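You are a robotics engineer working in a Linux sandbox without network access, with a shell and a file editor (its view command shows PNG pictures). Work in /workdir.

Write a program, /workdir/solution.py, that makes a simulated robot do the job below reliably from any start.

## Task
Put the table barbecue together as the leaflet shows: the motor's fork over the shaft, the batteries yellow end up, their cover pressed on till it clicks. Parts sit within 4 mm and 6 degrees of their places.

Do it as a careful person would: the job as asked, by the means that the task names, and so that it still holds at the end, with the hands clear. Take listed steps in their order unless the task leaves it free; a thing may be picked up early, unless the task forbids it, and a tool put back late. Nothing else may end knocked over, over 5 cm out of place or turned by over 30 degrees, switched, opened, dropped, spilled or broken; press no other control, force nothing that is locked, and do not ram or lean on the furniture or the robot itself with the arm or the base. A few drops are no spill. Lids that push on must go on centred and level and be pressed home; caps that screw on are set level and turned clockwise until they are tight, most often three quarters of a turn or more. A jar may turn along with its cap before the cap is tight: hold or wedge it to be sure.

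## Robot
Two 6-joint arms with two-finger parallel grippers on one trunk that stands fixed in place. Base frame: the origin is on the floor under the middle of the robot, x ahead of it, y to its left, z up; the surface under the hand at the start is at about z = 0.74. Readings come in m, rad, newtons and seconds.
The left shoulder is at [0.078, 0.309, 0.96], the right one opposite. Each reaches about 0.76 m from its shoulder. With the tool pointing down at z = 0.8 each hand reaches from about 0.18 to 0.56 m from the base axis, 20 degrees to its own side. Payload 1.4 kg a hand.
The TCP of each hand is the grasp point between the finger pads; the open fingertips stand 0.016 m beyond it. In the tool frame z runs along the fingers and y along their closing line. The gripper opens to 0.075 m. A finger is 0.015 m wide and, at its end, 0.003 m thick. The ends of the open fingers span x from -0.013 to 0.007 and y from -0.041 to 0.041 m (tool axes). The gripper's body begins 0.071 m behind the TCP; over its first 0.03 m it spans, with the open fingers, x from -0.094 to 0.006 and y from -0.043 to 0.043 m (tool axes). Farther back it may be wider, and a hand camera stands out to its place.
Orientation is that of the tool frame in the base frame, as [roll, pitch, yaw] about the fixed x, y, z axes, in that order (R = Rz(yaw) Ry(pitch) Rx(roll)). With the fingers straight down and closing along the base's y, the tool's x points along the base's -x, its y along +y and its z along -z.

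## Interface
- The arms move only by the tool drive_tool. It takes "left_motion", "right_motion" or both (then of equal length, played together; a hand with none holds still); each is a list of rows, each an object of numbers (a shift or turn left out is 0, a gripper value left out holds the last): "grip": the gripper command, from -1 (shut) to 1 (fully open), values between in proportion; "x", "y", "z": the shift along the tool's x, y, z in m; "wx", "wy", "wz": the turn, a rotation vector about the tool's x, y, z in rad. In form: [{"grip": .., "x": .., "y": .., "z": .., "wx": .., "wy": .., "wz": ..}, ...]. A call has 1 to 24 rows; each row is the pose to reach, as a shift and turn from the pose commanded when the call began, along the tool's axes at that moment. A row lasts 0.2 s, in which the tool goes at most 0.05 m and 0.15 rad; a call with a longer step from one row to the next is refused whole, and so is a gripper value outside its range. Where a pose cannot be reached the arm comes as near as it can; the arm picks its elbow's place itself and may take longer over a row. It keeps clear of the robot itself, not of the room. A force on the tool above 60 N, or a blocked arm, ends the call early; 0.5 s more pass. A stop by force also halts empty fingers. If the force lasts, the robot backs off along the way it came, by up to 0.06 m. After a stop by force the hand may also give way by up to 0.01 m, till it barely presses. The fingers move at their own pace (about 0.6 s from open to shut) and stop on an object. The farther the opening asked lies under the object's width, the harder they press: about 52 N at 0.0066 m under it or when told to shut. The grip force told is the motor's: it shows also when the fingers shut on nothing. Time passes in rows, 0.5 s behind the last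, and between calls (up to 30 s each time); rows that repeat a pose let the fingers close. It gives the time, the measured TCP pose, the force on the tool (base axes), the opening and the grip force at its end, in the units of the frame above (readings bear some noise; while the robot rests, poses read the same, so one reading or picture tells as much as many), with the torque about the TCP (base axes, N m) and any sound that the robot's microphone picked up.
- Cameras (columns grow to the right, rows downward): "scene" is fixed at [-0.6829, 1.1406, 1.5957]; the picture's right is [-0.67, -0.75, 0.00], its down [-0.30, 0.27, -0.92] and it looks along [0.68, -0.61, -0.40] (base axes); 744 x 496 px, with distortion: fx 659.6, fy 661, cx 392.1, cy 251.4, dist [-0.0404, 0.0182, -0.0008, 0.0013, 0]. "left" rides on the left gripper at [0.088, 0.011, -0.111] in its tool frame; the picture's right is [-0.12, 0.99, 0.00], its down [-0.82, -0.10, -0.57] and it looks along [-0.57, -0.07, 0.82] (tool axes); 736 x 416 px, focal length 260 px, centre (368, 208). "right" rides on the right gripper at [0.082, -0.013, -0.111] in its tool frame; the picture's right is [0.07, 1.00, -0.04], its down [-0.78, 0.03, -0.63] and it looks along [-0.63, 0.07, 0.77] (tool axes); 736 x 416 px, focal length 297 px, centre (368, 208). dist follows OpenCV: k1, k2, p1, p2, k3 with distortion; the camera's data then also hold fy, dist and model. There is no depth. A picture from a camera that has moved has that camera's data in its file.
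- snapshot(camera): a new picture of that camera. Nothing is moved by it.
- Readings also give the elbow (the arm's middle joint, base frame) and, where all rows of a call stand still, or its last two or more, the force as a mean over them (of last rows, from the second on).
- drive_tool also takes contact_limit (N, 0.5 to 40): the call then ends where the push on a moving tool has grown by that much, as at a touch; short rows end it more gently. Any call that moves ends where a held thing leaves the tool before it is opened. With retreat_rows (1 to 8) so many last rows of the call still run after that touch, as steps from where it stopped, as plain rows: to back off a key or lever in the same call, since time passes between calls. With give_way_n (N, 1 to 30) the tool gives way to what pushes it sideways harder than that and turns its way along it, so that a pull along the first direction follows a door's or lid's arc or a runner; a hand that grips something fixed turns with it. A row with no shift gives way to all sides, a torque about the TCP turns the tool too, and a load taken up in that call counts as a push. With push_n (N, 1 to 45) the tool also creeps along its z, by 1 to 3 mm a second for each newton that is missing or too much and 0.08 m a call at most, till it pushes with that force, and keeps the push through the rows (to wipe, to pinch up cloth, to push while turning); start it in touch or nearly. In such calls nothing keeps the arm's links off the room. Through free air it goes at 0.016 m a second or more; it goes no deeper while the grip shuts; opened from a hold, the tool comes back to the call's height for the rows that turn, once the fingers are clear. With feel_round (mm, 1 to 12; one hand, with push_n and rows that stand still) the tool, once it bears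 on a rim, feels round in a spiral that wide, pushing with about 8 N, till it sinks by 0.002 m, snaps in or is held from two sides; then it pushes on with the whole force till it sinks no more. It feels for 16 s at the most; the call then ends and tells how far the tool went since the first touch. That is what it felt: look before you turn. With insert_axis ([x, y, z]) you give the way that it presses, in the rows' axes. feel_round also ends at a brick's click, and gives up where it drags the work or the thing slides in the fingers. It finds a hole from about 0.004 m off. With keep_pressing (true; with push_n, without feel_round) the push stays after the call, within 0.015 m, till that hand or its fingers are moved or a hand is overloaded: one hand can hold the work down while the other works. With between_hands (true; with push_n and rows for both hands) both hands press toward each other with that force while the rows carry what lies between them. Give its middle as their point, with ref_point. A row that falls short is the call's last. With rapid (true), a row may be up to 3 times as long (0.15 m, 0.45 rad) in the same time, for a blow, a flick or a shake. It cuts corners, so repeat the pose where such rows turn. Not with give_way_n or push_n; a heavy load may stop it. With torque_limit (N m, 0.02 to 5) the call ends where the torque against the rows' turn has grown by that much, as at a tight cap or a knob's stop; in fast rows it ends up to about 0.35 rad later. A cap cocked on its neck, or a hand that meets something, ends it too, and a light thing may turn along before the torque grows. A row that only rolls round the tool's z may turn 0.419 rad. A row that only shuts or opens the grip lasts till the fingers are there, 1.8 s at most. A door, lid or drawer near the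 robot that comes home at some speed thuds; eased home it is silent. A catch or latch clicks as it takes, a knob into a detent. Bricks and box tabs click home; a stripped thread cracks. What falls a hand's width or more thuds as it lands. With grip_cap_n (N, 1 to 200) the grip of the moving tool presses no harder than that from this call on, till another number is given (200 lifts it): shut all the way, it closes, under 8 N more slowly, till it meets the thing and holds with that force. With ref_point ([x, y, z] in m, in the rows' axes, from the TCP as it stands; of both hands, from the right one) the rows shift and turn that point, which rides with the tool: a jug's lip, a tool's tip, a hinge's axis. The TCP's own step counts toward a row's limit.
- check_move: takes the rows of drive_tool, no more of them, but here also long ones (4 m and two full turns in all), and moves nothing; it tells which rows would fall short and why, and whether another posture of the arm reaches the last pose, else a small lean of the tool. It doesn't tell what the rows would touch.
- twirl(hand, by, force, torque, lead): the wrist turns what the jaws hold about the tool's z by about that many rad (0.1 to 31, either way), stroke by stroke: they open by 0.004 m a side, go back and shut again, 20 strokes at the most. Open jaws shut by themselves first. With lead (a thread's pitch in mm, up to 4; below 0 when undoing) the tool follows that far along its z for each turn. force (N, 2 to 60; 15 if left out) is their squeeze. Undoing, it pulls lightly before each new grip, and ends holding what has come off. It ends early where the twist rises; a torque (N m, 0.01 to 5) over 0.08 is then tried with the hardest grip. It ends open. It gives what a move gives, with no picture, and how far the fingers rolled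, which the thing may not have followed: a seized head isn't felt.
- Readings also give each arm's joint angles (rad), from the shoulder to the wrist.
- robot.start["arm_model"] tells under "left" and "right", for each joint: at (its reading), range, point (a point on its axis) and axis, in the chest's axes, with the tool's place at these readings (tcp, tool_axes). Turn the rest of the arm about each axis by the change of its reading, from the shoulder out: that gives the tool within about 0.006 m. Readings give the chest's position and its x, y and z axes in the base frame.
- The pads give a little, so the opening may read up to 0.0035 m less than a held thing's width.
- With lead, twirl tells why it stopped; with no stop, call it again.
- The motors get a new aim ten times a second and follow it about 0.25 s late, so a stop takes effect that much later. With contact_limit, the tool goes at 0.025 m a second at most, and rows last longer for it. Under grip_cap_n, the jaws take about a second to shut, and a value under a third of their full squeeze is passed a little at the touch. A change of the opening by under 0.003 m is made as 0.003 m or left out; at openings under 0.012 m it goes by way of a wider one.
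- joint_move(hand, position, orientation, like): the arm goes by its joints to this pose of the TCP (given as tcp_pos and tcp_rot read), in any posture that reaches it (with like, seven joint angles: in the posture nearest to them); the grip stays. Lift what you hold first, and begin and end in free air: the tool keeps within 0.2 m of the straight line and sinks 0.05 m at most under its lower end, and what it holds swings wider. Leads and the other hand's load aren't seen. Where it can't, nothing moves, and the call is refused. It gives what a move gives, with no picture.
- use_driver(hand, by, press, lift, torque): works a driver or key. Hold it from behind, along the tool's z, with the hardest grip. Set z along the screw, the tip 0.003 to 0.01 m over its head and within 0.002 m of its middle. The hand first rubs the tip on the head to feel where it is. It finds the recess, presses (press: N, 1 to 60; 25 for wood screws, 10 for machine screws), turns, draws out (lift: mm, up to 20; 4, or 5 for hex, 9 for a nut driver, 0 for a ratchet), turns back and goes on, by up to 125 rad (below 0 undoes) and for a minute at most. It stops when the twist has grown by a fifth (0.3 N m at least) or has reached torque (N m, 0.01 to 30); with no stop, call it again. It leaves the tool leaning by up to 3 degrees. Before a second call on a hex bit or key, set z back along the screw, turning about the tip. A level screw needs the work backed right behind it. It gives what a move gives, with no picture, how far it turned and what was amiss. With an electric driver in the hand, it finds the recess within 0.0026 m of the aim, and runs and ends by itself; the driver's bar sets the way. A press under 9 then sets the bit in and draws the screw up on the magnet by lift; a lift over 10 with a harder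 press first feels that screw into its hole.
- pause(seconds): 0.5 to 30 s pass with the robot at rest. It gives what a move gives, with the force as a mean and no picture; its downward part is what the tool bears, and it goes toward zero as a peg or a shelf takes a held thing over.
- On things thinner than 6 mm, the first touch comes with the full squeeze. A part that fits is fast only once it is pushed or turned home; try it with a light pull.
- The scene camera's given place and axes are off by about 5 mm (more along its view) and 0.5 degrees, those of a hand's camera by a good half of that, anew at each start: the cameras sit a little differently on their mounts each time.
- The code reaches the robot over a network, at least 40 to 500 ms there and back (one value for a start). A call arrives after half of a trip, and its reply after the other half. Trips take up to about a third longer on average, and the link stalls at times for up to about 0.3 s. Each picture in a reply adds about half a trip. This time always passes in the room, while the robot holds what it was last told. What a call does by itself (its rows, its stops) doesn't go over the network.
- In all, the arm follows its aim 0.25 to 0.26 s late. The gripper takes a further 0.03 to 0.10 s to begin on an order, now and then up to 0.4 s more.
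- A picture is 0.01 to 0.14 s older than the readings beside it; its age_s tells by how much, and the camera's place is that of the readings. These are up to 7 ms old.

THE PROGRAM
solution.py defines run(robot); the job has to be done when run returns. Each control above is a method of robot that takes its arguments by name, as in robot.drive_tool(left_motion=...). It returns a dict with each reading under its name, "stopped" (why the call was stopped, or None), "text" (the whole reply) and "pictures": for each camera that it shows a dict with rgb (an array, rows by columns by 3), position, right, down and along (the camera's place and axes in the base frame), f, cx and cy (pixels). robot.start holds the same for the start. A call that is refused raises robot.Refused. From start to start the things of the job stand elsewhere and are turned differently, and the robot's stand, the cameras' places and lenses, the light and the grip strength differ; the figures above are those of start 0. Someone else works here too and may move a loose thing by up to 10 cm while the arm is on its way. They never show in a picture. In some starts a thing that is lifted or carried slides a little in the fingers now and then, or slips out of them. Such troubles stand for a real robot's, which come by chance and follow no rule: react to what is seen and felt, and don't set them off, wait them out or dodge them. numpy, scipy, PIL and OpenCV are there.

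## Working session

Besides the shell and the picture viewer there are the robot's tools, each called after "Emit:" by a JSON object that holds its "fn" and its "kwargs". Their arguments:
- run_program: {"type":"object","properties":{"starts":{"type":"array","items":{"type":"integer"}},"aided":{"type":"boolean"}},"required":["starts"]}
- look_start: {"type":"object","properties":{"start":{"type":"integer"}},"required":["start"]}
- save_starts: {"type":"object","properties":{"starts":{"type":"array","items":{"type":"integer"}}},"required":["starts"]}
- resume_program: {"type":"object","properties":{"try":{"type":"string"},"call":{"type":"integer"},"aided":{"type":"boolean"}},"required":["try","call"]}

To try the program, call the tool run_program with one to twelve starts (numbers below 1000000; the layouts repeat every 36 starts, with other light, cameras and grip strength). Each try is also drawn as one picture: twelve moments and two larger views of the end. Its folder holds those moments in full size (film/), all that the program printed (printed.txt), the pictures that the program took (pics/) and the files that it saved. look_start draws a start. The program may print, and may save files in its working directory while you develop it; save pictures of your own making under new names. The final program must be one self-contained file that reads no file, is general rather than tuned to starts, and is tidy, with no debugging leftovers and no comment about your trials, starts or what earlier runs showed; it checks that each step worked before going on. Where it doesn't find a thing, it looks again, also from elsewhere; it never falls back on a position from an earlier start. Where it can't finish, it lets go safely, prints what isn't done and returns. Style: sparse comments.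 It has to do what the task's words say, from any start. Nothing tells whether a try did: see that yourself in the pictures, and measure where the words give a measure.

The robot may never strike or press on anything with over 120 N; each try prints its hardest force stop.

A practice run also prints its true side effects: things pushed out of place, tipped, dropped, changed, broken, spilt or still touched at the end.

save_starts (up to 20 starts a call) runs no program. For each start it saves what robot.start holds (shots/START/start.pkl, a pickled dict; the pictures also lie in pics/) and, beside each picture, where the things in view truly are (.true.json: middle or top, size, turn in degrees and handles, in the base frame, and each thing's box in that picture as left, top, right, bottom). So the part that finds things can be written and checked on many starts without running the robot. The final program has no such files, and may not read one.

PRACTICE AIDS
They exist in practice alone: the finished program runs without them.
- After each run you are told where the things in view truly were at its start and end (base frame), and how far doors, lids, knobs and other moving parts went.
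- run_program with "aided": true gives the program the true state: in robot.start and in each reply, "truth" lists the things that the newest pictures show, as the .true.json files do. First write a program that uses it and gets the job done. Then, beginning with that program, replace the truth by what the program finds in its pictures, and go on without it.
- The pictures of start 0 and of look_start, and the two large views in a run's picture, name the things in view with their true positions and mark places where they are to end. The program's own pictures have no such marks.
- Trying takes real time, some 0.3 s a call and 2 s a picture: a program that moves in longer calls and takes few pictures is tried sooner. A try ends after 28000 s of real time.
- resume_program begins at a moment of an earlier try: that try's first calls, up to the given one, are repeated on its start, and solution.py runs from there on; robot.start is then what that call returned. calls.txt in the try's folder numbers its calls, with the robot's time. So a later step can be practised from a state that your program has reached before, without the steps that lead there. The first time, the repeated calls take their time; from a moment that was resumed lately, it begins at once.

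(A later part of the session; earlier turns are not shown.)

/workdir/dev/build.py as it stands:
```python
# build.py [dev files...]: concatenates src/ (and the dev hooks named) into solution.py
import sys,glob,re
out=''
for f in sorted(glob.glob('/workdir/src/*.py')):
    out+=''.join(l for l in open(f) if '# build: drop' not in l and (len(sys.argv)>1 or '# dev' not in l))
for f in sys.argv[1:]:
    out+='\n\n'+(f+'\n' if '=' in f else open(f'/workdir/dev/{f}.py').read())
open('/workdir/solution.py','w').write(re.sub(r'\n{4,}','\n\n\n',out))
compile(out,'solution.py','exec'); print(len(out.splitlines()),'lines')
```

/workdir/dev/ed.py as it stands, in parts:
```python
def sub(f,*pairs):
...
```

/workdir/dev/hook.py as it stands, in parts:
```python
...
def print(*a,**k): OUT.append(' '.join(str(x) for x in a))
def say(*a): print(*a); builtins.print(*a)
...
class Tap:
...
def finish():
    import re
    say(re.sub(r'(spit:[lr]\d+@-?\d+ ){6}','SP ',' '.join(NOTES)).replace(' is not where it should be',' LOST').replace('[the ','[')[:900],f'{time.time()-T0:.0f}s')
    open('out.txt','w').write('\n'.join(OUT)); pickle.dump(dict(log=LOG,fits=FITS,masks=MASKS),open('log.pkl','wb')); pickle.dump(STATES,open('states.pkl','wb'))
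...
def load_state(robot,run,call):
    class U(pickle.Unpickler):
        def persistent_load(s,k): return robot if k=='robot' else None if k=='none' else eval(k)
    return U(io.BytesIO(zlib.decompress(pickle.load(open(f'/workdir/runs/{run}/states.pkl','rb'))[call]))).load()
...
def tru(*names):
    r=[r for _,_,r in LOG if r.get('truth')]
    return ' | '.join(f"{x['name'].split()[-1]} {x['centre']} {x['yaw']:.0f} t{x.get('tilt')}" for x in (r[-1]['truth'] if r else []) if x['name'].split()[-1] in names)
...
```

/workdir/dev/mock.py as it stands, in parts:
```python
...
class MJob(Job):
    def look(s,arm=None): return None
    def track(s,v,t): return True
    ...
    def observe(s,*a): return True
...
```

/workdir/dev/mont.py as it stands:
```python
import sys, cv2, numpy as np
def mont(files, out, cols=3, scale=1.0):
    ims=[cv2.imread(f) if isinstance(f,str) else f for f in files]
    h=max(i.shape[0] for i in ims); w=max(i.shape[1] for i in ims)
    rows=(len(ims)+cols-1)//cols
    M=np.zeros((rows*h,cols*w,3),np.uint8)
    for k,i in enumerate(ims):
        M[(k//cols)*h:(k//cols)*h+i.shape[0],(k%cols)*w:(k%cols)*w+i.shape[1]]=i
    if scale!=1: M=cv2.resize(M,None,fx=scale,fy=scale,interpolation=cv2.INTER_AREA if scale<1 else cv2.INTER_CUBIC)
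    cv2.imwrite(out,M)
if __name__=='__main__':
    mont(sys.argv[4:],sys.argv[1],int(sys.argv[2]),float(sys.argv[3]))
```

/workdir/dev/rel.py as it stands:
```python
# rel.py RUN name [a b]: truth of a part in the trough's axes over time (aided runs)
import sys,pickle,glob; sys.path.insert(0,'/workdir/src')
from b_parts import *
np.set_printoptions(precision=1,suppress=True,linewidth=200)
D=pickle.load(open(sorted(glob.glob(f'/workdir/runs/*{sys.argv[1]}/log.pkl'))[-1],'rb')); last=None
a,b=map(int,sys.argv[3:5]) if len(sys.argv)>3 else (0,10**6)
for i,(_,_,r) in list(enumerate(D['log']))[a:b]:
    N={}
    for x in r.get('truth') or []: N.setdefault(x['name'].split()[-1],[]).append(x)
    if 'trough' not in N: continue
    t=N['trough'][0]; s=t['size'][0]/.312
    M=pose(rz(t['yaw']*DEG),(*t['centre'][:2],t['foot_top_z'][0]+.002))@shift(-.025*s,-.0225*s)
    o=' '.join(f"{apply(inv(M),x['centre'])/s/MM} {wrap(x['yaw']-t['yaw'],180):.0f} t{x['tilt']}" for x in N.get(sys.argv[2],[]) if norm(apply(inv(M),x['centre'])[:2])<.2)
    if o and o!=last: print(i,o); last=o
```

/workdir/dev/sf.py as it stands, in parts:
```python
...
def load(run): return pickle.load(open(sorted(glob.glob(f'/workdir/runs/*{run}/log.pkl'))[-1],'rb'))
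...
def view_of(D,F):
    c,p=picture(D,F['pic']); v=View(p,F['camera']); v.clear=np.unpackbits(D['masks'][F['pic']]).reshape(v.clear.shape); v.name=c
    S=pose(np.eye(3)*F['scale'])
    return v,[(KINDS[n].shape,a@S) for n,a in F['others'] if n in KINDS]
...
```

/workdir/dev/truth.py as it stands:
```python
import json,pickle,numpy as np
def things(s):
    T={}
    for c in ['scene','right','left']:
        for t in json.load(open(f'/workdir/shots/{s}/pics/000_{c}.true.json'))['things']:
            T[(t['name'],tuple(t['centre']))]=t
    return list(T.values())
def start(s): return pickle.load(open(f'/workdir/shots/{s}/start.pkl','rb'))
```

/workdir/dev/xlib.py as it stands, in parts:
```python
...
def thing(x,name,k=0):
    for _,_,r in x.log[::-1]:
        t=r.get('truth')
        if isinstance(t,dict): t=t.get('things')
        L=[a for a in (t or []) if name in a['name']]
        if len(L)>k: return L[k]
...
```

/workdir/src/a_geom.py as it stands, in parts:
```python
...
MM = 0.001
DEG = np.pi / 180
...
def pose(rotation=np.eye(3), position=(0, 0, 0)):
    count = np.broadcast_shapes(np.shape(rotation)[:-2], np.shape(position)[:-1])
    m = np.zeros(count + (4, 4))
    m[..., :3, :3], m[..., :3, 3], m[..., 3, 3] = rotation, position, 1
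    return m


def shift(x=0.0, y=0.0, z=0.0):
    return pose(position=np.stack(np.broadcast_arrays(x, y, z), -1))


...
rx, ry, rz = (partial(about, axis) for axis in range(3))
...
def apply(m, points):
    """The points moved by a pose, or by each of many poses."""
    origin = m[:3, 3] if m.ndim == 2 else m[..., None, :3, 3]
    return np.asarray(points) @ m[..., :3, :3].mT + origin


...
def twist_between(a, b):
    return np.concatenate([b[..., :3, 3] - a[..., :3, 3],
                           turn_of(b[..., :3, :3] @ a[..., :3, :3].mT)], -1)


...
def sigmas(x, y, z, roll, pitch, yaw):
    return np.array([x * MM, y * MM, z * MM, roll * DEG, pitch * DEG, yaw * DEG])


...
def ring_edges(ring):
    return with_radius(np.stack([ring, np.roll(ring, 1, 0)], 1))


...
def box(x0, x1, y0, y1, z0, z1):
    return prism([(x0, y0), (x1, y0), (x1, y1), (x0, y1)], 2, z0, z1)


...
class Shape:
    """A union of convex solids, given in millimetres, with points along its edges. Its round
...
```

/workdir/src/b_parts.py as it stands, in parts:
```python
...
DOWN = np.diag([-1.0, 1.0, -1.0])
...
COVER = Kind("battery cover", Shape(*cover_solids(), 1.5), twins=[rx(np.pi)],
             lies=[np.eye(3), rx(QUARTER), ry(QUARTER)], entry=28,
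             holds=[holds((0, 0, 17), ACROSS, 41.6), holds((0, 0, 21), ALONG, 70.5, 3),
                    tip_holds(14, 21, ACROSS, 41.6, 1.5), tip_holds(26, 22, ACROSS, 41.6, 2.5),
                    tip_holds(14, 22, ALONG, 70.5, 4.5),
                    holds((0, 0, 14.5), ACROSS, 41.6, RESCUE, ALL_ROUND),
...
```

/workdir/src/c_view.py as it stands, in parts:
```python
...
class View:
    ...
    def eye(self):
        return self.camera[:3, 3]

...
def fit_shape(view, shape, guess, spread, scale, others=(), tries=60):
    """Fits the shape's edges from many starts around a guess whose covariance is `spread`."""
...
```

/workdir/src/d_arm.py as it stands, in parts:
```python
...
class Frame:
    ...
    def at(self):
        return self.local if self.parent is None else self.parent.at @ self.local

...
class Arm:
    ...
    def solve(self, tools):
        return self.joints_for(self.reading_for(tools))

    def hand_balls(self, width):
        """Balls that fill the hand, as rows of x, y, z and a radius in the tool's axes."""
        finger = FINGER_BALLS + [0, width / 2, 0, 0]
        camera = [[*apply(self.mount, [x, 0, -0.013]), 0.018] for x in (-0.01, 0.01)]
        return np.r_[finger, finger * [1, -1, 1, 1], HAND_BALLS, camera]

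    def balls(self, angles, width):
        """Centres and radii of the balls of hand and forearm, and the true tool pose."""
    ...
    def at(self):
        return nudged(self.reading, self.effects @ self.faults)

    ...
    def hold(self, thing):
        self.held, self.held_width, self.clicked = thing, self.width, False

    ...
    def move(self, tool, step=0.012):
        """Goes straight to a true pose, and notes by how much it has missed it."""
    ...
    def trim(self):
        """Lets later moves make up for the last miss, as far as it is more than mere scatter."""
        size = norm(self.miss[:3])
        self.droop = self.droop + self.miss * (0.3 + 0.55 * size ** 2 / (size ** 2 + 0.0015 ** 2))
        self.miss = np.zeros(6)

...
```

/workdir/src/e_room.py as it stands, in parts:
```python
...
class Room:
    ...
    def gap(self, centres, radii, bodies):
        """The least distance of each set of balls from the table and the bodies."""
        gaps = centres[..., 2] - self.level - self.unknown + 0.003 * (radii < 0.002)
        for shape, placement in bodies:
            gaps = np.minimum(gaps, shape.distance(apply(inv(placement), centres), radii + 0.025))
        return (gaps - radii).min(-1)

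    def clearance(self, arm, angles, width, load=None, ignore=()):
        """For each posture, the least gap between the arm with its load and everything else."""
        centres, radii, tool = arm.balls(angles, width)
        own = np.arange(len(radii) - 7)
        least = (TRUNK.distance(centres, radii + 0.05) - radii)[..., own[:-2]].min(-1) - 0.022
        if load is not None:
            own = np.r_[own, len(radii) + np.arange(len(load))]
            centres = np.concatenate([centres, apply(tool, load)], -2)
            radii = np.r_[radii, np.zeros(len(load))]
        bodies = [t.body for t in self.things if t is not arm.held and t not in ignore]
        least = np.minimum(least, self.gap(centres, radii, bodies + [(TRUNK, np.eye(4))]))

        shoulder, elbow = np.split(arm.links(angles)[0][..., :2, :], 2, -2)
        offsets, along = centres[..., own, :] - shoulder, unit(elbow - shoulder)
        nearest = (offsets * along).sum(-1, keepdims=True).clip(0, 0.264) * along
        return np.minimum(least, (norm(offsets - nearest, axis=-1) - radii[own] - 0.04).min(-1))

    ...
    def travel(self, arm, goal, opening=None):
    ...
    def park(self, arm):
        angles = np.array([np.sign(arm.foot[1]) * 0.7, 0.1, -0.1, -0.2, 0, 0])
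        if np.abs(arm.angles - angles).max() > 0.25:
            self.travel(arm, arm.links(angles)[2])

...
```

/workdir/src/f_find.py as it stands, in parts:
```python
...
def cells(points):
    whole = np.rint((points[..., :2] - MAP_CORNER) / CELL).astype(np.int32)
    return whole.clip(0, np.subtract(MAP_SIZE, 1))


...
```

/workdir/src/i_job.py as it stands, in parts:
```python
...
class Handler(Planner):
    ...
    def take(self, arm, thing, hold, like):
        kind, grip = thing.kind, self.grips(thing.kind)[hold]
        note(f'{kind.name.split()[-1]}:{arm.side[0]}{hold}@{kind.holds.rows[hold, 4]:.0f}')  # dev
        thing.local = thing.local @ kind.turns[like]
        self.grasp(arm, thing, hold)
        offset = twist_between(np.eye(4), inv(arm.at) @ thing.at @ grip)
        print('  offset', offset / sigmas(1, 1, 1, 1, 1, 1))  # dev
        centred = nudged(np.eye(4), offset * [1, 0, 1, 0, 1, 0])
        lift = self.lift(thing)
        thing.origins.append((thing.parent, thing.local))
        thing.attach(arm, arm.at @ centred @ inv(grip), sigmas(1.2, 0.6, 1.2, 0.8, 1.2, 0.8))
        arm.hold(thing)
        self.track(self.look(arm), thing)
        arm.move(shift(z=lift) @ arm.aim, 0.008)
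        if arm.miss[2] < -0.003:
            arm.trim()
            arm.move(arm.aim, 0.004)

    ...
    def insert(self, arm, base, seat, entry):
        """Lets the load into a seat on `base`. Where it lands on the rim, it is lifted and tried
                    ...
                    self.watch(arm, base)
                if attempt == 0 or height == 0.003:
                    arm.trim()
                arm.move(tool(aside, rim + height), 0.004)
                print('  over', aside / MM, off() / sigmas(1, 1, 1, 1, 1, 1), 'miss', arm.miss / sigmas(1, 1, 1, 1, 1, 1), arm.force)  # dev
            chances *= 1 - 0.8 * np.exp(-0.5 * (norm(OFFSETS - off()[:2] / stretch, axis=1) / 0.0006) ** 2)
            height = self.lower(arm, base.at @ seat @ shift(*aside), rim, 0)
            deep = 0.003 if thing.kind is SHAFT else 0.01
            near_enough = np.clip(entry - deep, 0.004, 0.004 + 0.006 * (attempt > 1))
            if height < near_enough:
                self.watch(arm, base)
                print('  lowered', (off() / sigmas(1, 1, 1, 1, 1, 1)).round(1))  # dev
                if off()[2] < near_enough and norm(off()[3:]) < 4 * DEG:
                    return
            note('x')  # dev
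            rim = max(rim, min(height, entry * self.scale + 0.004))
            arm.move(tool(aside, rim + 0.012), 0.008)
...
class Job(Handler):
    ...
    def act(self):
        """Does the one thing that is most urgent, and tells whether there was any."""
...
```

```bash
cd /workdir && (timeout 570 python dev/mock.py 20,29,31 > /tmp/m1 2>&1 & timeout 570 python dev/mock.py 27,17,22,26 > /tmp/m2 2>&1; wait; cat /tmp/m1 /tmp/m2)
```

```text
20 105s grR0 [trR0 0.34,-0.16,-104] grR0 reR0 reR0 shR13 moR0 baR40 (baR64*) baR0 coR30 SP guR40
29 83s grL47 [trR30 0.44,0.05,-169] grL20 reR20 reR40 shR13 moR0 baR40 pull15 baR40 (coR20*) coR0 SP guR20
31 87s grR30 [trR10 0.39,-0.08,-106] grR10 reR10 reR0 shR21 moR0 baR10 baR60 coR47 SP guR20
27 136s grL10 (moL0) [trL0 0.36,0.06,-160] grL0 reR10 reR30 shR8 moL10 baR0 baL30 pull15 (coL30*) coL10 SP pull15 guR30
17 97s grR10 [trR0 0.39,-0.02,-144] grR10 reR10 reR10 shR13 moR0 baR0 baR40 pull15 coR0 SP guR10
22 109s grR10 [trR0 0.36,-0.04,-102] grR10 reR10 reR0 shR21 moR15 baR30 baR30 (coR47) coR10 SP guR20
26 97s grR0 [trR0 0.37,-0.04,-132] grR10 reR10 reR10 shR13 moR0 baR0 baR30 (coR52) coR0 SP guR10
```

```bash
cd /workdir && grep STATE runs/024_start49/out.txt | tr '\n' ' ' ; cat > dev/r5.py <<'E'
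def run(robot):
    tap=Tap(robot)
    try:
        job=load_state(tap,'024_start49',339); arm=job.arms[1]; job.park(job.arms[0]); M=sigmas(1,1,1,1,1,1)
        for t in job.things: t.pulls=0
        for pitch in (70,):
            T=np.array([pose(rz(a)@ry(-pitch*DEG)@DOWN,(*(arm.foot+r*rz(a)[:,0])[:2],job.level+.06)) for a in np.arange(-.5,.7,.05) for r in (.62,.66,.7)])
            c,rad,_=arm.balls(arm.solve(T)[0],.05); lv=job.table.local[2,3]; job.unknown=-.2
            g=job.gap(c,rad,[t.body for t in job.things])+np.where(job.inland[tuple(cells(apply(T,[arm.mount[:3,3]])[:,0]).T)]>.03,0,-1); job.unknown=0
            tool=T[g.argmax()]; say('gap',g.max(),arm.mount[:3,3]*1000,arm.mount[:3,2])
            job.travel(arm,shift(z=.025)@tool,.05); arm.trim(); arm.move(shift(z=.015)@tool); arm.trim()
            for z in np.arange(12,-24,-3):
                arm.move(shift(z=z*MM)@tool,.003); c,rad,_=arm.balls(arm.angles,.05)
                say(z,'model gap',round((c[:,2]-rad-job.level).min()/MM,1),'lens',round((arm.camera.at[2,3]-job.level)/MM,1),(arm.miss/M).round(1),arm.force[2])
                if arm.miss[2]>.006: break
            arm.move(shift(z=.04)@tool)
        job.act(); say(tru('cover')); job.act(); job.act(); say(tru('cover'))
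    except Exception: say(traceback.format_exc()[-700:])
    finish()
E
python dev/build.py hook r5
```

```text
STATE 31 STATE 48 STATE 62 STATE 100 STATE 116 STATE 121 STATE 131 STATE 164 STATE 174 STATE 194 STATE 204 STATE 225 STATE 234 STATE 251 STATE 260 STATE 277 STATE 287 STATE 309 STATE 318 STATE 339 STATE 352 STATE 361 STATE 364 STATE 372 STATE 385 STATE 397 STATE 409 STATE 422 STATE 431 STATE 434 STATE 442 STATE 453 STATE 465 STATE 475 STATE 495 STATE 508 STATE 514 STATE 525 STATE 543 STATE 552 STATE 570 STATE 579 STATE 597 STATE 606 STATE 624 STATE 633 STATE 651 STATE 660 STATE 678 STATE 689 STATE 707 2646 lines
```

Emit:
{"fn": "resume_program", "kwargs": {"try": "024_start49", "call": 339, "aided": true}}

```text
start 49: the program ran to its end; ended at 754 s after 96 calls; force stops 0; side effects: none; picture: runs/025_start49/film.png
truly, at the start (base frame, m): barbecue trough middle [0.735, -0.023, 0.827], turned -3.0 degrees; charcoal grate middle [0.346, -0.022, 0.772], turned -89.0 degrees; notched spit rest middle [0.407, -0.314, 0.781], turned 6.0 degrees; notched spit rest middle [0.402, -0.271, 0.781], turned 6.0 degrees; brass worm shaft middle [0.39, -0.415, 0.766], turned -167.0 degrees; red spit motor middle [0.378, -0.192, 0.777], turned -89.0 degrees; blue battery middle [0.603, -0.277, 0.768], turned 46.0 degrees; blue battery middle [0.506, -0.155, 0.768], turned -12.0 degrees; cogged spit middle [0.356, 0.421, 0.767], turned -82.0 degrees; cogged spit middle [0.363, 0.375, 0.767], turned -82.0 degrees; cogged spit middle [0.37, 0.327, 0.767], turned -82.0 degrees; cogged spit middle [0.377, 0.28, 0.767], turned -81.0 degrees; cogged spit middle [0.383, 0.234, 0.767], turned -82.0 degrees; cogged spit middle [0.39,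 0.187, 0.767], turned -82.0 degrees; red cog guard middle [0.488, -0.549, 0.756], turned -8.0 degrees; battery cover middle [0.756, -0.289, 0.758], turned 20.0 degrees
truly, at the end (base frame, m): barbecue trough middle [0.422, 0.012, 0.827], turned -160.0 degrees; charcoal grate middle [0.44, 0.043, 0.821], turned -160.0 degrees; notched spit rest middle [0.412, 0.114, 0.861], turned 20.0 degrees; notched spit rest middle [0.465, -0.029, 0.861], turned 20.0 degrees; brass worm shaft middle [0.47, -0.051, 0.857], turned -160.0 degrees; red spit motor middle [0.323, -0.104, 0.851], turned -160.0 degrees; blue battery middle [0.313, -0.091, 0.877], turned 46.0 degrees; blue battery middle [0.323, -0.12, 0.877], turned 172.0 degrees; cogged spit middle [0.356, 0.421, 0.767], turned -82.0 degrees; cogged spit middle [0.363, 0.375, 0.767], turned -82.0 degrees; cogged spit middle [0.37, 0.327, 0.767], turned -82.0 degrees; cogged spit middle [0.377, 0.28, 0.767], turned -81.0 degrees; cogged spit middle [0.383, 0.234, 0.767], turned -82.0 degrees; cogged spit middle [0.39, 0.187, 0.767], turned -82.0 degrees; red cog guard middle [0.488, -0.549, 0.756], turned -8.0 degrees; battery cover middle [0.316, -0.102, 0.895], turned -161.0 degrees
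gap 0.08130412737771668 [  82.4    -7.28 -111.76] [-0.56  0.02  0.83]
12 model gap 10.7 lens 33.7 [ 0.5  0.6  0.5  0.1 -0.2 -0. ] 1.4
9 model gap 7.3 lens 30.3 [ 0.5  0.6  0.4  0.1 -0.3 -0. ] 1.7
6 model gap 5.3 lens 28.3 [ 0.4  0.3  1.4  0.1 -0.3 -0. ] 1.3
3 model gap 1.7 lens 24.7 [-0.1  0.4  0.5  0.1 -0.2 -0. ] 1.4
0 model gap -1.7 lens 21.2 [-0.4  0.6 -0.2  0.1 -0.1 -0. ] 1.6
-3 model gap -5.0 lens 17.9 [-0.1  0.3 -0.2  0.1 -0.2 -0. ] -0.3
-6 model gap -7.5 lens 15.4 [-0.2  0.4  0.3  0.1 -0.2 -0. ] 1.1
-9 model gap -8.9 lens 14.1 [ 0.1  0.3  2.2  0.1 -0.3 -0. ] 5.3
-12 model gap -9.3 lens 13.7 [ 0.9  0.3  5.   0.  -0.4 -0.1] 7.1
-15 model gap -9.7 lens 13.3 [ 0.9  0.4  7.3  0.1 -0.3 -0. ] 12.8
cover [0.612, -0.291, 0.758] 23 t0
Traceback (most recent call last):
  File "solution.py", line 2644, in run
    job.act(); say(tru('cover')); job.act(); job.act(); say(tru('cover'))
                                             ~~~~~~~^^
  File "solution.py", line 2594, in g
    return f(s,*a,**k)
  File "solution.py", line 2466, in act
    self.errands[0](busy[0])
    ~~~~~~~~~~~~~~~^^^^^^^^^
  File "solution.py", line 2261, in put
    self.check([self.look(arm)], step)
    ~~~~~~~~~~^^^^^^^^^^^^^^^^^^^^^^^^
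  File "solution.py", line 2245, in check
    raise Lost(thing)
<run_path>.Lost: the battery cover is not where it should be

pullbattery cover[ 0.   1.3 -0.5 -2.   0.3  1.7][-0.15 -0.   -0.  ] cover:r1@-15 slid3 x x ? ? 803s
```

```bash
cd /workdir && awk '/NOTE cover/{p=1} p&&/NOTE|offset|lowered|  end|  over|down|slide|fit/' runs/025_start49/out.txt | sed 's/  */ /g;s/ scale.*//;s/\] miss.*//' | awk '/^ fit/{k=$4 $5; if(k==last){p=$0;next} if(p)print p; p=$0; last=k; next} /slide/{next} {if(p)print p; p=""; last=""; print}' | grep -v trough | cut -c1-100; python dev/rel.py 025_start49 cover | tail -32 | tr '\n' ';';  python dev/rel.py 025_start49 motor | tail -3
```

```text
NOTE cover:r1@-15 29
 fit 16 pic 30 battery cover 0.71/342 d [ 1.8 1.3 0.6 0.2 0. -0.5]
 fit 18 pic 33 battery cover 0.72/460 d [ 0.1 -1.7 -0.4 0.2 0.1 -0.2]
 offset [ 0.53 -0.48 -1.3 0.04 -0.06 0.04]
 fit 27 pic 36 battery cover 0.42/348 d [ 0.5 0.4 0.3 -0.3 0.3 0.2]
NOTE slid3 37
 fit 29 pic 36 battery cover 0.85/350 d [-1. 1.7 0.6 2.2 0.8 -0. ]
 fit 32 pic 41 motor 0.70/47 d [-0.3 0.6 0. 0. 0. -0. ]
 fit 44 pic 41 battery cover 0.72/350 d [-0. -0.1 0.2 -0.8 -0.6 0. ]
 over [-0. -0.] [-0.06 0.87 40.37 0.43 0.04 -0.01
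 fit 47 pic 43 motor 0.13/40 d [ 0. -0. -0. -0. -0. -0.]
 fit 59 pic 43 battery cover 0.75/350 d [-0.1 -0.1 0.1 -0.2 -0.3 0. ]
 over [-0. -0.] [ 0.22 0.31 35.33 0.23 -0.06 0.03
 over [-0. -0.] [-0.48 -0.02 31.27 -0.28 -0.03 -0.09
 down 27 [-0.05 -0.19 0.03 0.15 0.09 -0.14] [0.4 0.6 0.3]
 down 23 [ 0.16 -0.73 0.61 0.15 0.09 -0.14] [-0.5 0.5 0.3]
 down 19 [ 0.36 -0.47 -0.1 0.15 0.09 -0.14] [-0.9 1. 0.4]
 down 15 [-0.24 0.09 0.09 0.14 0.09 0.09] [-0.4 -0.8 0.5]
 down 11 [-0.04 0.14 -0.22 0.14 0.09 0.09] [0.1 0.3 0.7]
 down 7 [ 0.76 -0.3 0.07 0.14 0.09 -0.03] [-0.6 -0.1 1. ]
 down 3 [-0.13 0.36 1.17 0.2 0.1 0.09] [1. 0. 3.9]
 down 0 [-0.33 0.53 3.47 0.77 0.4 -0.17] [ 1.1 -1.3 9.2]
 fit 62 pic 54 motor 0.00/0 d [0. 0. 0. 0. 0. 0.]
 fit 74 pic 54 battery cover 0.76/350 d [-0. 0.1 0.1 0.1 -0.1 0.1]
 lowered [ 0. -0.2 4.5 -0.8 -0.1 -0.4]
NOTE x 55
 over [ 0.8 -0. ] [ 0.66 -1.37 36.68 -0.86 -0.04 -0.17
 over [ 0.8 -0. ] [ 0.63 -0.47 31.58 -0.28 0.04 -0.08
 down 27 [-0.8 0.22 -0.55 0.23 0.22 -0.15] [-3.6 -1.9 -0.9]
 down 23 [-0.21 0.18 -0.17 0.25 0.17 -0.16] [ 0.6 -0.2 -0.5]
 down 19 [-0.01 0.15 -0.28 0.28 0.06 -0.19] [-0.6 -0.9 0.8]
 down 15 [-0.31 -0.09 -0.39 0.24 0.17 -0.04] [-2.5 -1.4 0. ]
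 down 11 [ 0.29 0.07 -0.4 0.24 0.17 -0.16] [-3.3 -1.4 -0.2]
 down 7 [-0.11 0.63 0.38 0.28 0.06 -0.07] [ 0.5 -0.6 0. ]
 down 3 [ 0.09 0.09 1.38 0.24 0.17 -0.15] [-0.9 -0.9 3.5]
 down 0 [-0.31 0.67 3.48 0.41 0.22 -0.21] [ 2.1 -3.4 9.9]
 fit 77 pic 66 motor 0.00/0 d [0. 0. 0. 0. 0. 0.]
 fit 89 pic 66 battery cover 0.76/351 d [-0.2 0.2 0.5 0.2 -0.1 0.2]
 lowered [ 0.9 -0.5 4.4 -0.4 -0.1 -0.2]
NOTE x 67
 fit 92 pic 68 motor 0.00/0 d [0. 0. 0. 0. 0. 0.]
 fit 104 pic 68 battery cover 0.77/351 d [-0.1 0. 0.3 0.1 -0.1 0.1]
 over [0.4 0.8] [ 0.61 -0.72 36.4 -0.2 -0.08 -0.01
 over [0.4 0.8] [-0.09 0.42 31.4 -0.21 -0.18 -0.15
 down 27 [ 0.09 0.7 0.07 0.17 0.14 -0.13] [ 0.1 -0.1 1.2]
 down 23 [-0.21 0.66 0.16 0.17 0.14 -0.13] [-1.4 -0.5 1.3]
 down 19 [ 0.39 0.23 -0.15 0.15 0.19 -0.17] [ 0.1 -0.2 0. ]
 down 15 [ 0.39 0.29 0.64 0.17 0.13 -0.07] [-0.3 0. 0.5]
 down 11 [-0.01 0.06 0.53 0.17 0.13 -0.07] [-0.7 0.4 2.1]
 down 7 [ 0.29 0.22 1.03 0.17 0.13 -0.07] [0.3 0. 1. ]
 down 3 [-0.01 0.19 1.42 0.17 0.13 -0.07] [0.8 0.7 3. ]
 down 0 [-0.41 0.47 3.72 0.56 0.25 -0.12] [ 1.1 -1.2 10.8]
 fit 107 pic 79 motor 0.00/0 d [0. 0. 0. 0. 0. 0.]
 fit 119 pic 79 battery cover 0.78/351 d [-0.1 0.1 0.1 0.2 -0. 0.1]
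 lowered [ 0.8 -0.8 4.9 -1. -0.1 -0.2]
 fit 122 pic 84 motor 0.32/27 d [-0.1 -0. -0. 0. -0. -0. ]
 fit 128 pic 84 battery cover 0.81/346 d [ 0. -0.2 0.1 -0.6 -0.1 -0. ]
 end battery cover [True] [ 0.6 -2.2 3.1 7.3 -1.2 -0.2]
NOTE ? 85
 fit 132 pic 88 motor 0.56/60 d [-0.2 0.1 0. 0.1 0.1 -0. ]
 fit 136 pic 90 motor 0.61/62 d [-0.2 1. 0. -0.2 -0.1 -0.2]
 fit 138 pic 88 battery cover 0.76/461 d [-0.7 2.8 0.4 -6.1 -0.6 -0.4]
 fit 140 pic 90 battery cover 0.75/541 d [ 0.5 1.5 1. -6.4 -2. -0.9]
 fit 141 pic 88 battery cover 0.59/451 d [-0.5 3. -0.1 -2.3 0.3 0.2]
 fit 142 pic 90 battery cover 0.59/535 d [ 0.6 2. 0.7 -1.2 -0.3 1.5]
 fit 143 pic 88 battery cover 0.75/439 d [-0.2 0.7 -0.2 -1.2 -0.4 -0.1]
 fit 144 pic 90 battery cover 0.69/541 d [ 0.9 -1.3 1.4 -0.9 -1.3 0. ]
 fit 145 pic 88 battery cover 0.76/443 d [-0. 0.1 -0.1 0. 0. 0. ]
 fit 146 pic 90 battery cover 0.74/541 d [ 1. -1.1 0.7 -0.1 -0.9 -0.2]
 fit 147 pic 88 battery cover 0.75/497 d [-0.8 0.5 -0.2 -0.4 0.6 0.1]
 fit 148 pic 90 battery cover 0.75/541 d [ 0. -0.1 -0. -0.4 -0.1 -0.2]
 fit 149 pic 88 battery cover 0.75/497 d [-0.9 0.6 -0.1 0.1 0.7 0.3]
 fit 150 pic 90 battery cover 0.75/541 d [ 0. -0. -0. -0.1 -0. -0. ]
 fit 151 pic 88 battery cover 0.76/477 d [-0.9 0.8 -0.5 -0.5 1. 0. ]
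 fit 152 pic 90 battery cover 0.74/542 d [ 0.7 -0.8 0.5 -0. -0.8 -0.2]
 end battery cover [True, True] [-0.2 -2.3 1. 6.3 -0.9 -0.5]
NOTE ? 91
 fit 156 pic 88 motor 0.56/64 d [ 0. 0. 0. 0.1 0.1 -0.1]
 fit 160 pic 90 motor 0.60/64 d [-0.2 0.8 0. -0.1 -0.1 -0.2]
 fit 165 pic 92 motor 0.51/52 d [-0.5 -1.4 -0. 0.3 0. 0.6]
 fit 169 pic 94 motor 0.78/51 d [ 0.4 -0.7 -0. 0.1 0. 0.1]
 fit 173 pic 96 motor 0.76/170 d [ 0.1 -0.5 -0.1 0.1 0.2 0. ]
 fit 175 pic 88 battery cover 0.76/440 d [-2. 3.9 0.6 -5.9 -0.6 -0.3]
 fit 177 pic 90 battery cover 0.75/541 d [-0.8 2.3 1.2 -6.4 -2. -0.8]
 fit 179 pic 92 battery cover 0.72/535 d [-0.3 1.6 1.5 -4.8 -2.9 -0.3]
 fit 181 pic 94 battery cover 0.72/536 d [-0.5 1.3 1.8 -4.8 -1.9 0. ]
 fit 183 pic 96 battery cover 0.89/500 d [-0.6 1.2 1.6 -6. -1.2 -0.4]
 fit 184 pic 88 battery cover 0.59/450 d [-1.6 3.3 0.4 -2.5 0.2 0.2]
 fit 185 pic 90 battery cover 0.58/534 d [-0.5 2.6 0.5 -1.2 -0.3 1.5]
 fit 186 pic 92 battery cover 0.58/532 d [-0.7 2.2 1.5 -1.4 -1.3 0.2]
 fit 187 pic 94 battery cover 0.56/479 d [-0.5 2.4 1.4 -0.7 -0.8 1.9]
 fit 188 pic 96 battery cover 0.65/506 d [-0.8 1.9 0.7 -2.3 -0.1 -0.5]
 fit 189 pic 88 battery cover 0.75/440 d [-0.1 0.5 -0.4 -1.2 -0.4 -0.1]
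 fit 190 pic 90 battery cover 0.70/541 d [ 0.7 -1.2 1. -0.9 -1.3 -0. ]
 fit 191 pic 92 battery cover 0.59/538 d [ 0.6 -2.1 1.6 -0.6 -1.1 0.2]
 fit 192 pic 94 battery cover 0.69/535 d [ 1.3 -2.2 1. -0.1 -1.2 0.5]
 fit 193 pic 96 battery cover 0.83/468 d [ 0.9 -2. 0.6 -1.3 -0.9 -0.3]
 fit 194 pic 88 battery cover 0.76/440 d [ 0.1 -0.2 -0.3 -0. 0. -0. ]
 fit 195 pic 90 battery cover 0.74/541 d [ 0.9 -1.5 0.6 -0.1 -0.9 -0.2]
 fit 196 pic 92 battery cover 0.56/537 d [ 1.3 -2.3 0.7 -0.5 -1.3 -0.4]
 fit 197 pic 94 battery cover 0.70/535 d [ 1.4 -2.6 0.9 0.8 -0.8 0.3]
 fit 198 pic 96 battery cover 0.87/499 d [ 1.1 -2.3 0.5 0. -0.4 -0.1]
 fit 199 pic 88 battery cover 0.74/442 d [-0.7 0.7 -0.3 -0.3 0.6 0.1]
 fit 200 pic 90 battery cover 0.75/541 d [ 0. -0.1 0. -0.4 -0.1 -0.2]
 fit 201 pic 92 battery cover 0.71/535 d [ 0.4 -1. 0.2 0.5 -0.6 0.1]
 fit 202 pic 94 battery cover 0.72/535 d [ 0.5 -1.2 0.4 0.6 -0.1 0.3]
 fit 203 pic 96 battery cover 0.88/500 d [ 0.3 -1.1 0.1 -0.2 0.4 0. ]
 fit 204 pic 88 battery cover 0.74/442 d [-0.8 0.6 -0.2 0.1 0.8 0.3]
 fit 205 pic 90 battery cover 0.75/541 d [ 0. -0. -0. -0.1 -0. -0. ]
 fit 206 pic 92 battery cover 0.71/535 d [ 0.4 -1. 0.2 1. -0.4 0.4]
 fit 207 pic 94 battery cover 0.71/535 d [ 0.4 -1.2 0.5 1. 0.1 0.5]
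 fit 208 pic 96 battery cover 0.88/500 d [ 0.2 -1. 0.2 0.4 0.6 0.4]
 fit 209 pic 88 battery cover 0.70/447 d [-1.1 0.8 0.6 -0.8 -0.4 -0. ]
 fit 210 pic 90 battery cover 0.74/541 d [-0.4 0.9 -0.2 -1. 0.6 -0.3]
 fit 211 pic 92 battery cover 0.72/535 d [ 0. -0. 0. -0.1 -0.1 -0. ]
 fit 212 pic 94 battery cover 0.72/535 d [ 0. -0.3 0.3 -0.1 0.6 0.2]
 fit 213 pic 96 battery cover 0.86/500 d [-0.1 -0.2 0. -1. 1. -0.2]
 fit 214 pic 88 battery cover 0.71/447 d [-1.1 0.8 0.6 -0.7 -0.4 -0. ]
 fit 215 pic 90 battery cover 0.74/541 d [-0.4 0.9 -0.2 -0.9 0.6 -0.3]
 fit 216 pic 92 battery cover 0.72/535 d [ 0. -0. 0. -0. -0. -0.]
 fit 217 pic 94 battery cover 0.72/535 d [ 0. -0.2 0.3 -0. 0.7 0.2]
 fit 218 pic 96 battery cover 0.86/500 d [-0.2 -0.2 -0. -0.9 1.1 -0.2]
 fit 219 pic 88 battery cover 0.73/443 d [-1.2 1.7 -0.6 -1.4 0.4 -0.5]
 fit 220 pic 90 battery cover 0.73/541 d [-0.5 1.1 -0.3 -1. -0.1 -0.5]
 fit 221 pic 92 battery cover 0.71/536 d [-0. 0.1 -0.1 -0.4 -0.8 -0.4]
 fit 222 pic 94 battery cover 0.72/536 d [-0. -0.1 0.1 -0.2 -0.1 -0.1]
 fit 223 pic 96 battery cover 0.87/500 d [-0.1 -0.1 -0.1 -1.3 0.3 -0.7]
 fit 224 pic 88 battery cover 0.72/443 d [-1.1 1.7 -0.6 -1.1 0.5 -0.3]
 fit 225 pic 90 battery cover 0.74/541 d [-0.4 1.2 -0.5 -0.8 -0. -0.4]
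 fit 226 pic 92 battery cover 0.72/536 d [ 0. 0.3 -0.3 -0.1 -0.7 -0.3]
 fit 227 pic 94 battery cover 0.72/536 d [ 0. -0. 0. -0. -0. -0.]
 fit 228 pic 96 battery cover 0.87/500 d [-0. 0. -0.2 -1. 0.4 -0.4]
 fit 229 pic 88 battery cover 0.66/446 d [-0.8 1.3 -0.4 -0.6 0.2 0.3]
 fit 230 pic 90 battery cover 0.71/541 d [-0.1 0.6 0.4 -1.2 -1. 0.4]
 fit 231 pic 92 battery cover 0.70/535 d [ 0.5 -0.5 0.2 -1.2 -1. 0. ]
 fit 232 pic 94 battery cover 0.70/535 d [ 0.4 -0.5 0.7 -0.6 -1. 0.8]
 fit 233 pic 96 battery cover 0.86/500 d [ 0.1 -0.3 0.4 -1.7 -0.6 0.1]
 fit 234 pic 88 battery cover 0.74/443 d [-1.1 1.6 -0.4 -0.3 0.2 -0. ]
 fit 235 pic 90 battery cover 0.75/541 d [-0.3 1.1 -0.4 -0.2 -0.6 -0.2]
 fit 236 pic 92 battery cover 0.72/534 d [ 0.3 -0. -0.6 0.3 -0.4 -0.2]
 fit 237 pic 94 battery cover 0.71/535 d [ 0. -0.1 0.1 0.8 -0.5 0.3]
 fit 238 pic 96 battery cover 0.89/500 d [ 0. -0. 0. -0. -0. -0.]
 fit 239 pic 88 battery cover 0.76/441 d [-1.2 2.1 -0.9 -0.1 0.4 0. ]
 fit 240 pic 90 battery cover 0.74/542 d [ 0.6 -0.6 0.5 -0. -0.8 -0.2]
 fit 241 pic 92 battery cover 0.69/535 d [ 0.7 -1.1 0.1 0.6 -0.4 0. ]
 fit 242 pic 94 battery cover 0.70/535 d [ 0.5 -1. 0.4 0.5 -0.2 0.2]
 fit 243 pic 96 battery cover 0.88/500 d [ 0.3 -0.5 0. -0.1 0.3 0. ]
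 end battery cover [True, True, True, True, True] [-0.1 -2.5 1.4 6. -0.5 -0.4]
44 [161.2  93.7 184.9] 0 t3;45 [160.3  94.  180.9] 0 t3;46 [161.2  93.7 176.1] 0 t3;47 [160.6  94.9 173.1] 0 t3;48 [160.6  94.9 168.2] 0 t3;49 [160.6  94.9 164.3] 0 t3;50 [160.3  94.  160.4] 0 t3;51 [160.3  94.  157.5] 0 t3;52 [160.3  94.  154.5] 0 t3;53 [160.6  94.9 154.5] 0 t4;55 [160.9  92.7 188.8] 0 t4;56 [162.1  93.3 185.8] 0 t4;57 [161.6  94.6 180.9] 0 t3;58 [162.5  94.2 175.1] 0 t3;59 [161.6  94.6 172.1] 0 t3;60 [161.6  94.6 168.2] 0 t3;61 [162.5  94.2 164.3] 0 t3;62 [161.6  94.6 160.4] 0 t3;63 [161.6  94.6 157.5] 0 t3;64 [161.6  94.6 154.5] 0 t3;67 [160.9  92.7 188.8] 0 t3;69 [162.1  93.3 185.8] 0 t3;70 [161.2  93.7 180.9] 0 t3;71 [161.2  93.7 176.1] 0 t3;72 [161.2  93.7 172.1] 0 t3;73 [161.2  93.7 168.2] 0 t3;74 [161.2  93.7 165.3] 0 t3;75 [161.2  93.7 161.4] 0 t3;76 [161.2  93.7 157.5] 0 t3;77 [161.2  93.7 154.5] 0 t3;78 [161.2  93.7 154.5] 0 t4;80 [160.6  91.8 148.7] -1 t6;0 [155.1  96.9 105.6] 0 t0
67 [154.8  96.  105.6] 0 t0
```

```bash
cd /workdir && C=600,380 python dev/sf.py 025_start49 2 0 f18 f19 f29 f238
```

```text
(no output)
```

View /workdir/view/a.png

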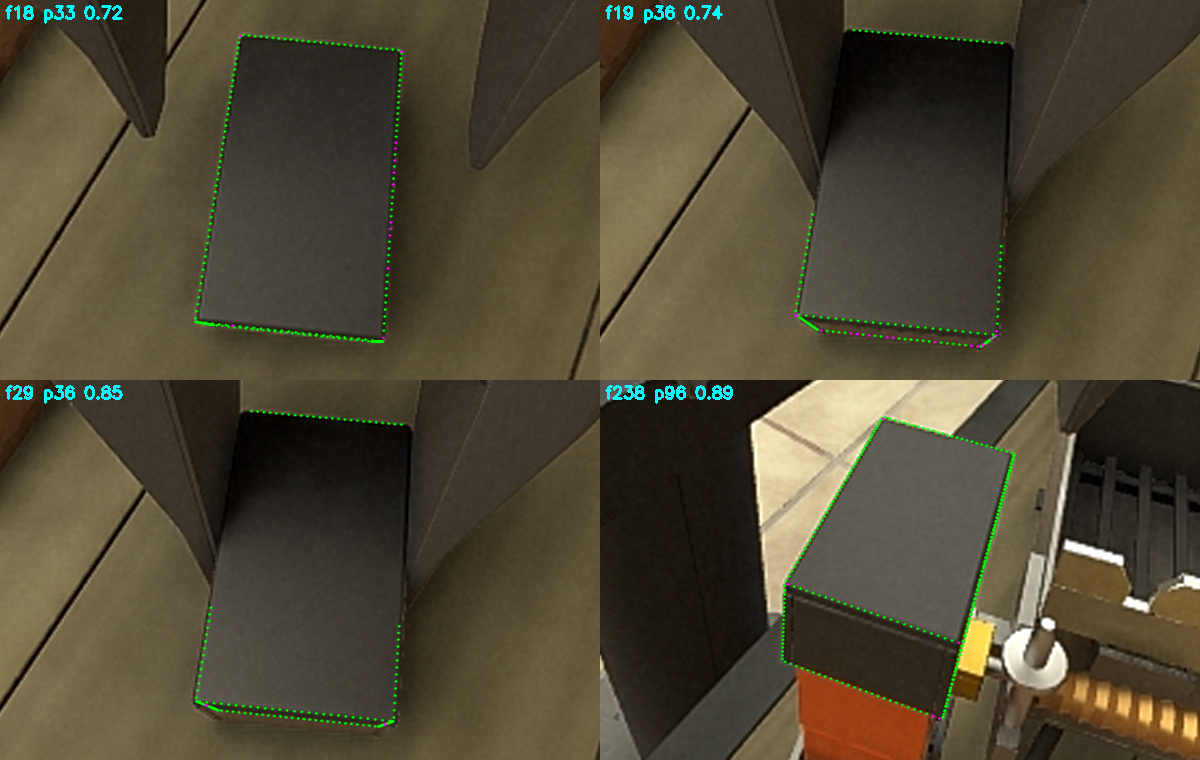

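```bash
cd /workdir && cat > /tmp/cv.py <<'E'
import sys; sys.path.insert(0,'/workdir/dev')
from sf import *
def G(z):
    mouth=box(-17.8,17.8,-32.2,32.2,0.1,1).corners[:4]
    return Shape([box(-20.6,20.6,-35,35,0.2,28.7)],[ring_edges(mouth)]+([ring_edges(box(-20.6,20.6,-35,35,z,28).corners[:4])] if z else []),1.5)
V={z:G(z) for z in (0,26.5,25.8,25.2)}
R={k:[] for k in V}
for run in ['025_start49']+[f'024_start{n}' for n in (48,54,55,40,42,51)]:
    D=load(run); FF={}
    for F in D['fits']:
        if F['kind']=='battery cover' and F['length']>300 and F['score']>.6: FF.setdefault(F['pic'],F)
    for F in list(FF.values())[:8]:
        v,O=view_of(D,F)
        for k,sh in V.items():
            f=fit_shape(v,sh,F['guess'],np.diag(sigmas(2,2,2,1,1,1)**2),F['scale'],O,60)
            d=twist_between(np.eye(4),inv(F['guess'])@f.at)/sigmas(1,1,1,1,1,1)
            R[k].append([f.score,f.evidence,d[2],norm(d[3:5])])
for k in R: print(k,np.mean(R[k],0).round(2),np.std(R[k],0).round(2))
E
python /tmp/cv.py
```

```text
0 [  0.8  227.29  -0.54   0.49] [ 0.08 53.31  0.99  0.36]
26.5 [  0.74 256.81  -0.49   0.66] [ 0.09 71.57  1.04  0.46]
25.8 [  0.74 253.08  -0.6    0.56] [ 0.08 61.11  1.01  0.46]
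25.2 [  0.74 254.75  -0.52   0.56] [ 0.08 60.85  0.99  0.49]
```

```bash
cd /workdir && python - <<'E'
import sys; sys.path.insert(0,'dev')
from ed import sub
sub('src/i_job.py',
'''        arm.hold(thing)
        self.track(self.look(arm), thing)''','''        arm.hold(thing)
        self.observe(self.look(arm), thing)''',
'sigmas(1.2, 0.6, 1.2, 0.8, 1.2, 0.8))','sigmas(1.2, 0.6, 1.2, 0.6, 0.8, 0.6))',
'0.004 + 0.006 * (attempt > 1))','0.004 + 0.006 * (attempt > (4 if thing.kind is COVER else 1)))')
sub('src/d_arm.py','[[*apply(self.mount, [x, 0, -0.013]), 0.018] for x in (-0.01, 0.01)]','[[*apply(self.mount, [x, 0, -0.012]), 0.0135] for x in (-0.014, 0, 0.014)]')
sub('src/e_room.py','own[:-2]].min(-1) - 0.022','own[:-3]].min(-1) - 0.022')
E
grep -n "0\.008\|radii" src/*.py | grep -n "radii\|balls" | cut -c1-170; python dev/build.py hook r0; (timeout 570 python dev/mock.py 29,20 > /tmp/m1 2>&1 & timeout 570 python dev/mock.py 65,101 > /tmp/m2 2>&1; wait; cat /tmp/m1 /tmp/m2)
```

```text
1:src/b_parts.py:62:    """Round sections along x, each as its two ends, their radii and which rims are sharp."""
2:src/c_view.py:110:    def blank_balls(self, centres, radii):
3:src/c_view.py:111:        for pixel, depth, radius in zip(*self.project(centres), radii):
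4:src/d_arm.py:235:        """Centres and radii of the balls of hand and forearm, and the true tool pose."""
5:src/e_room.py:66:            centres, radii, _ = seen.balls(seen.angles, seen.width)
6:src/e_room.py:68:            view.blank_balls(np.r_[centres, upper], np.r_[radii, [0.04] * 7] + 0.012)
8:src/e_room.py:207:    def gap(self, centres, radii, bodies):
9:src/e_room.py:209:        gaps = centres[..., 2] - self.level - self.unknown + 0.003 * (radii < 0.002)
10:src/e_room.py:211:            gaps = np.minimum(gaps, shape.distance(apply(inv(placement), centres), radii + 0.025))
11:src/e_room.py:212:        return (gaps - radii).min(-1)
12:src/e_room.py:216:        centres, radii, tool = arm.balls(angles, width)
13:src/e_room.py:217:        own = np.arange(len(radii) - 7)
14:src/e_room.py:218:        least = (TRUNK.distance(centres, radii + 0.05) - radii)[..., own[:-3]].min(-1) - 0.022
15:src/e_room.py:220:            own = np.r_[own, len(radii) + np.arange(len(load))]
16:src/e_room.py:222:            radii = np.r_[radii, np.zeros(len(load))]
17:src/e_room.py:224:        least = np.minimum(least, self.gap(centres, radii, bodies + [(TRUNK, np.eye(4))]))
18:src/e_room.py:229:        return np.minimum(least, (norm(offsets - nearest, axis=-1) - radii[own] - 0.04).min(-1))
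19:src/e_room.py:236:            centres, radii, tool = one.balls(at, one.width)
20:src/e_room.py:237:            big = (radii > 0.008) | (np.arange(len(radii)) % 6 == 0)
21:src/e_room.py:240:                    np.r_[radii[big], np.full(len(load), 0.01)])
24:src/g_plan.py:79:            radii = balls[:, 3] + 0.005 * (balls[:, 3] > 0.008)
25:src/g_plan.py:80:            gaps = self.gap(apply(tools[some], balls[:, :3]), radii, bodies)
2632 lines
29 86s grL47 [trR30 0.44,0.05,-169] grL20 reR20 reR40 shR13 moR0 baR40 pull15 baR40 (coR20*) coR0 SP guR20
20 109s grR0 [trR0 0.34,-0.16,-104] grR0 reR0 reR0 shR13 moR0 baR40 (baR66*) baR0 coR30 SP guR40
65 85s grL47 [trR30 0.44,0.05,-169] grL20 reR20 reR40 shR13 moR0 baR40 pull15 baR40 (coR20*) coR0 SP guR20
101 87s grL47 [trR30 0.44,0.05,-169] grL20 reR20 reR40 shR13 moR0 baR40 pull15 baR40 (coR20*) coR0 SP guR20
```

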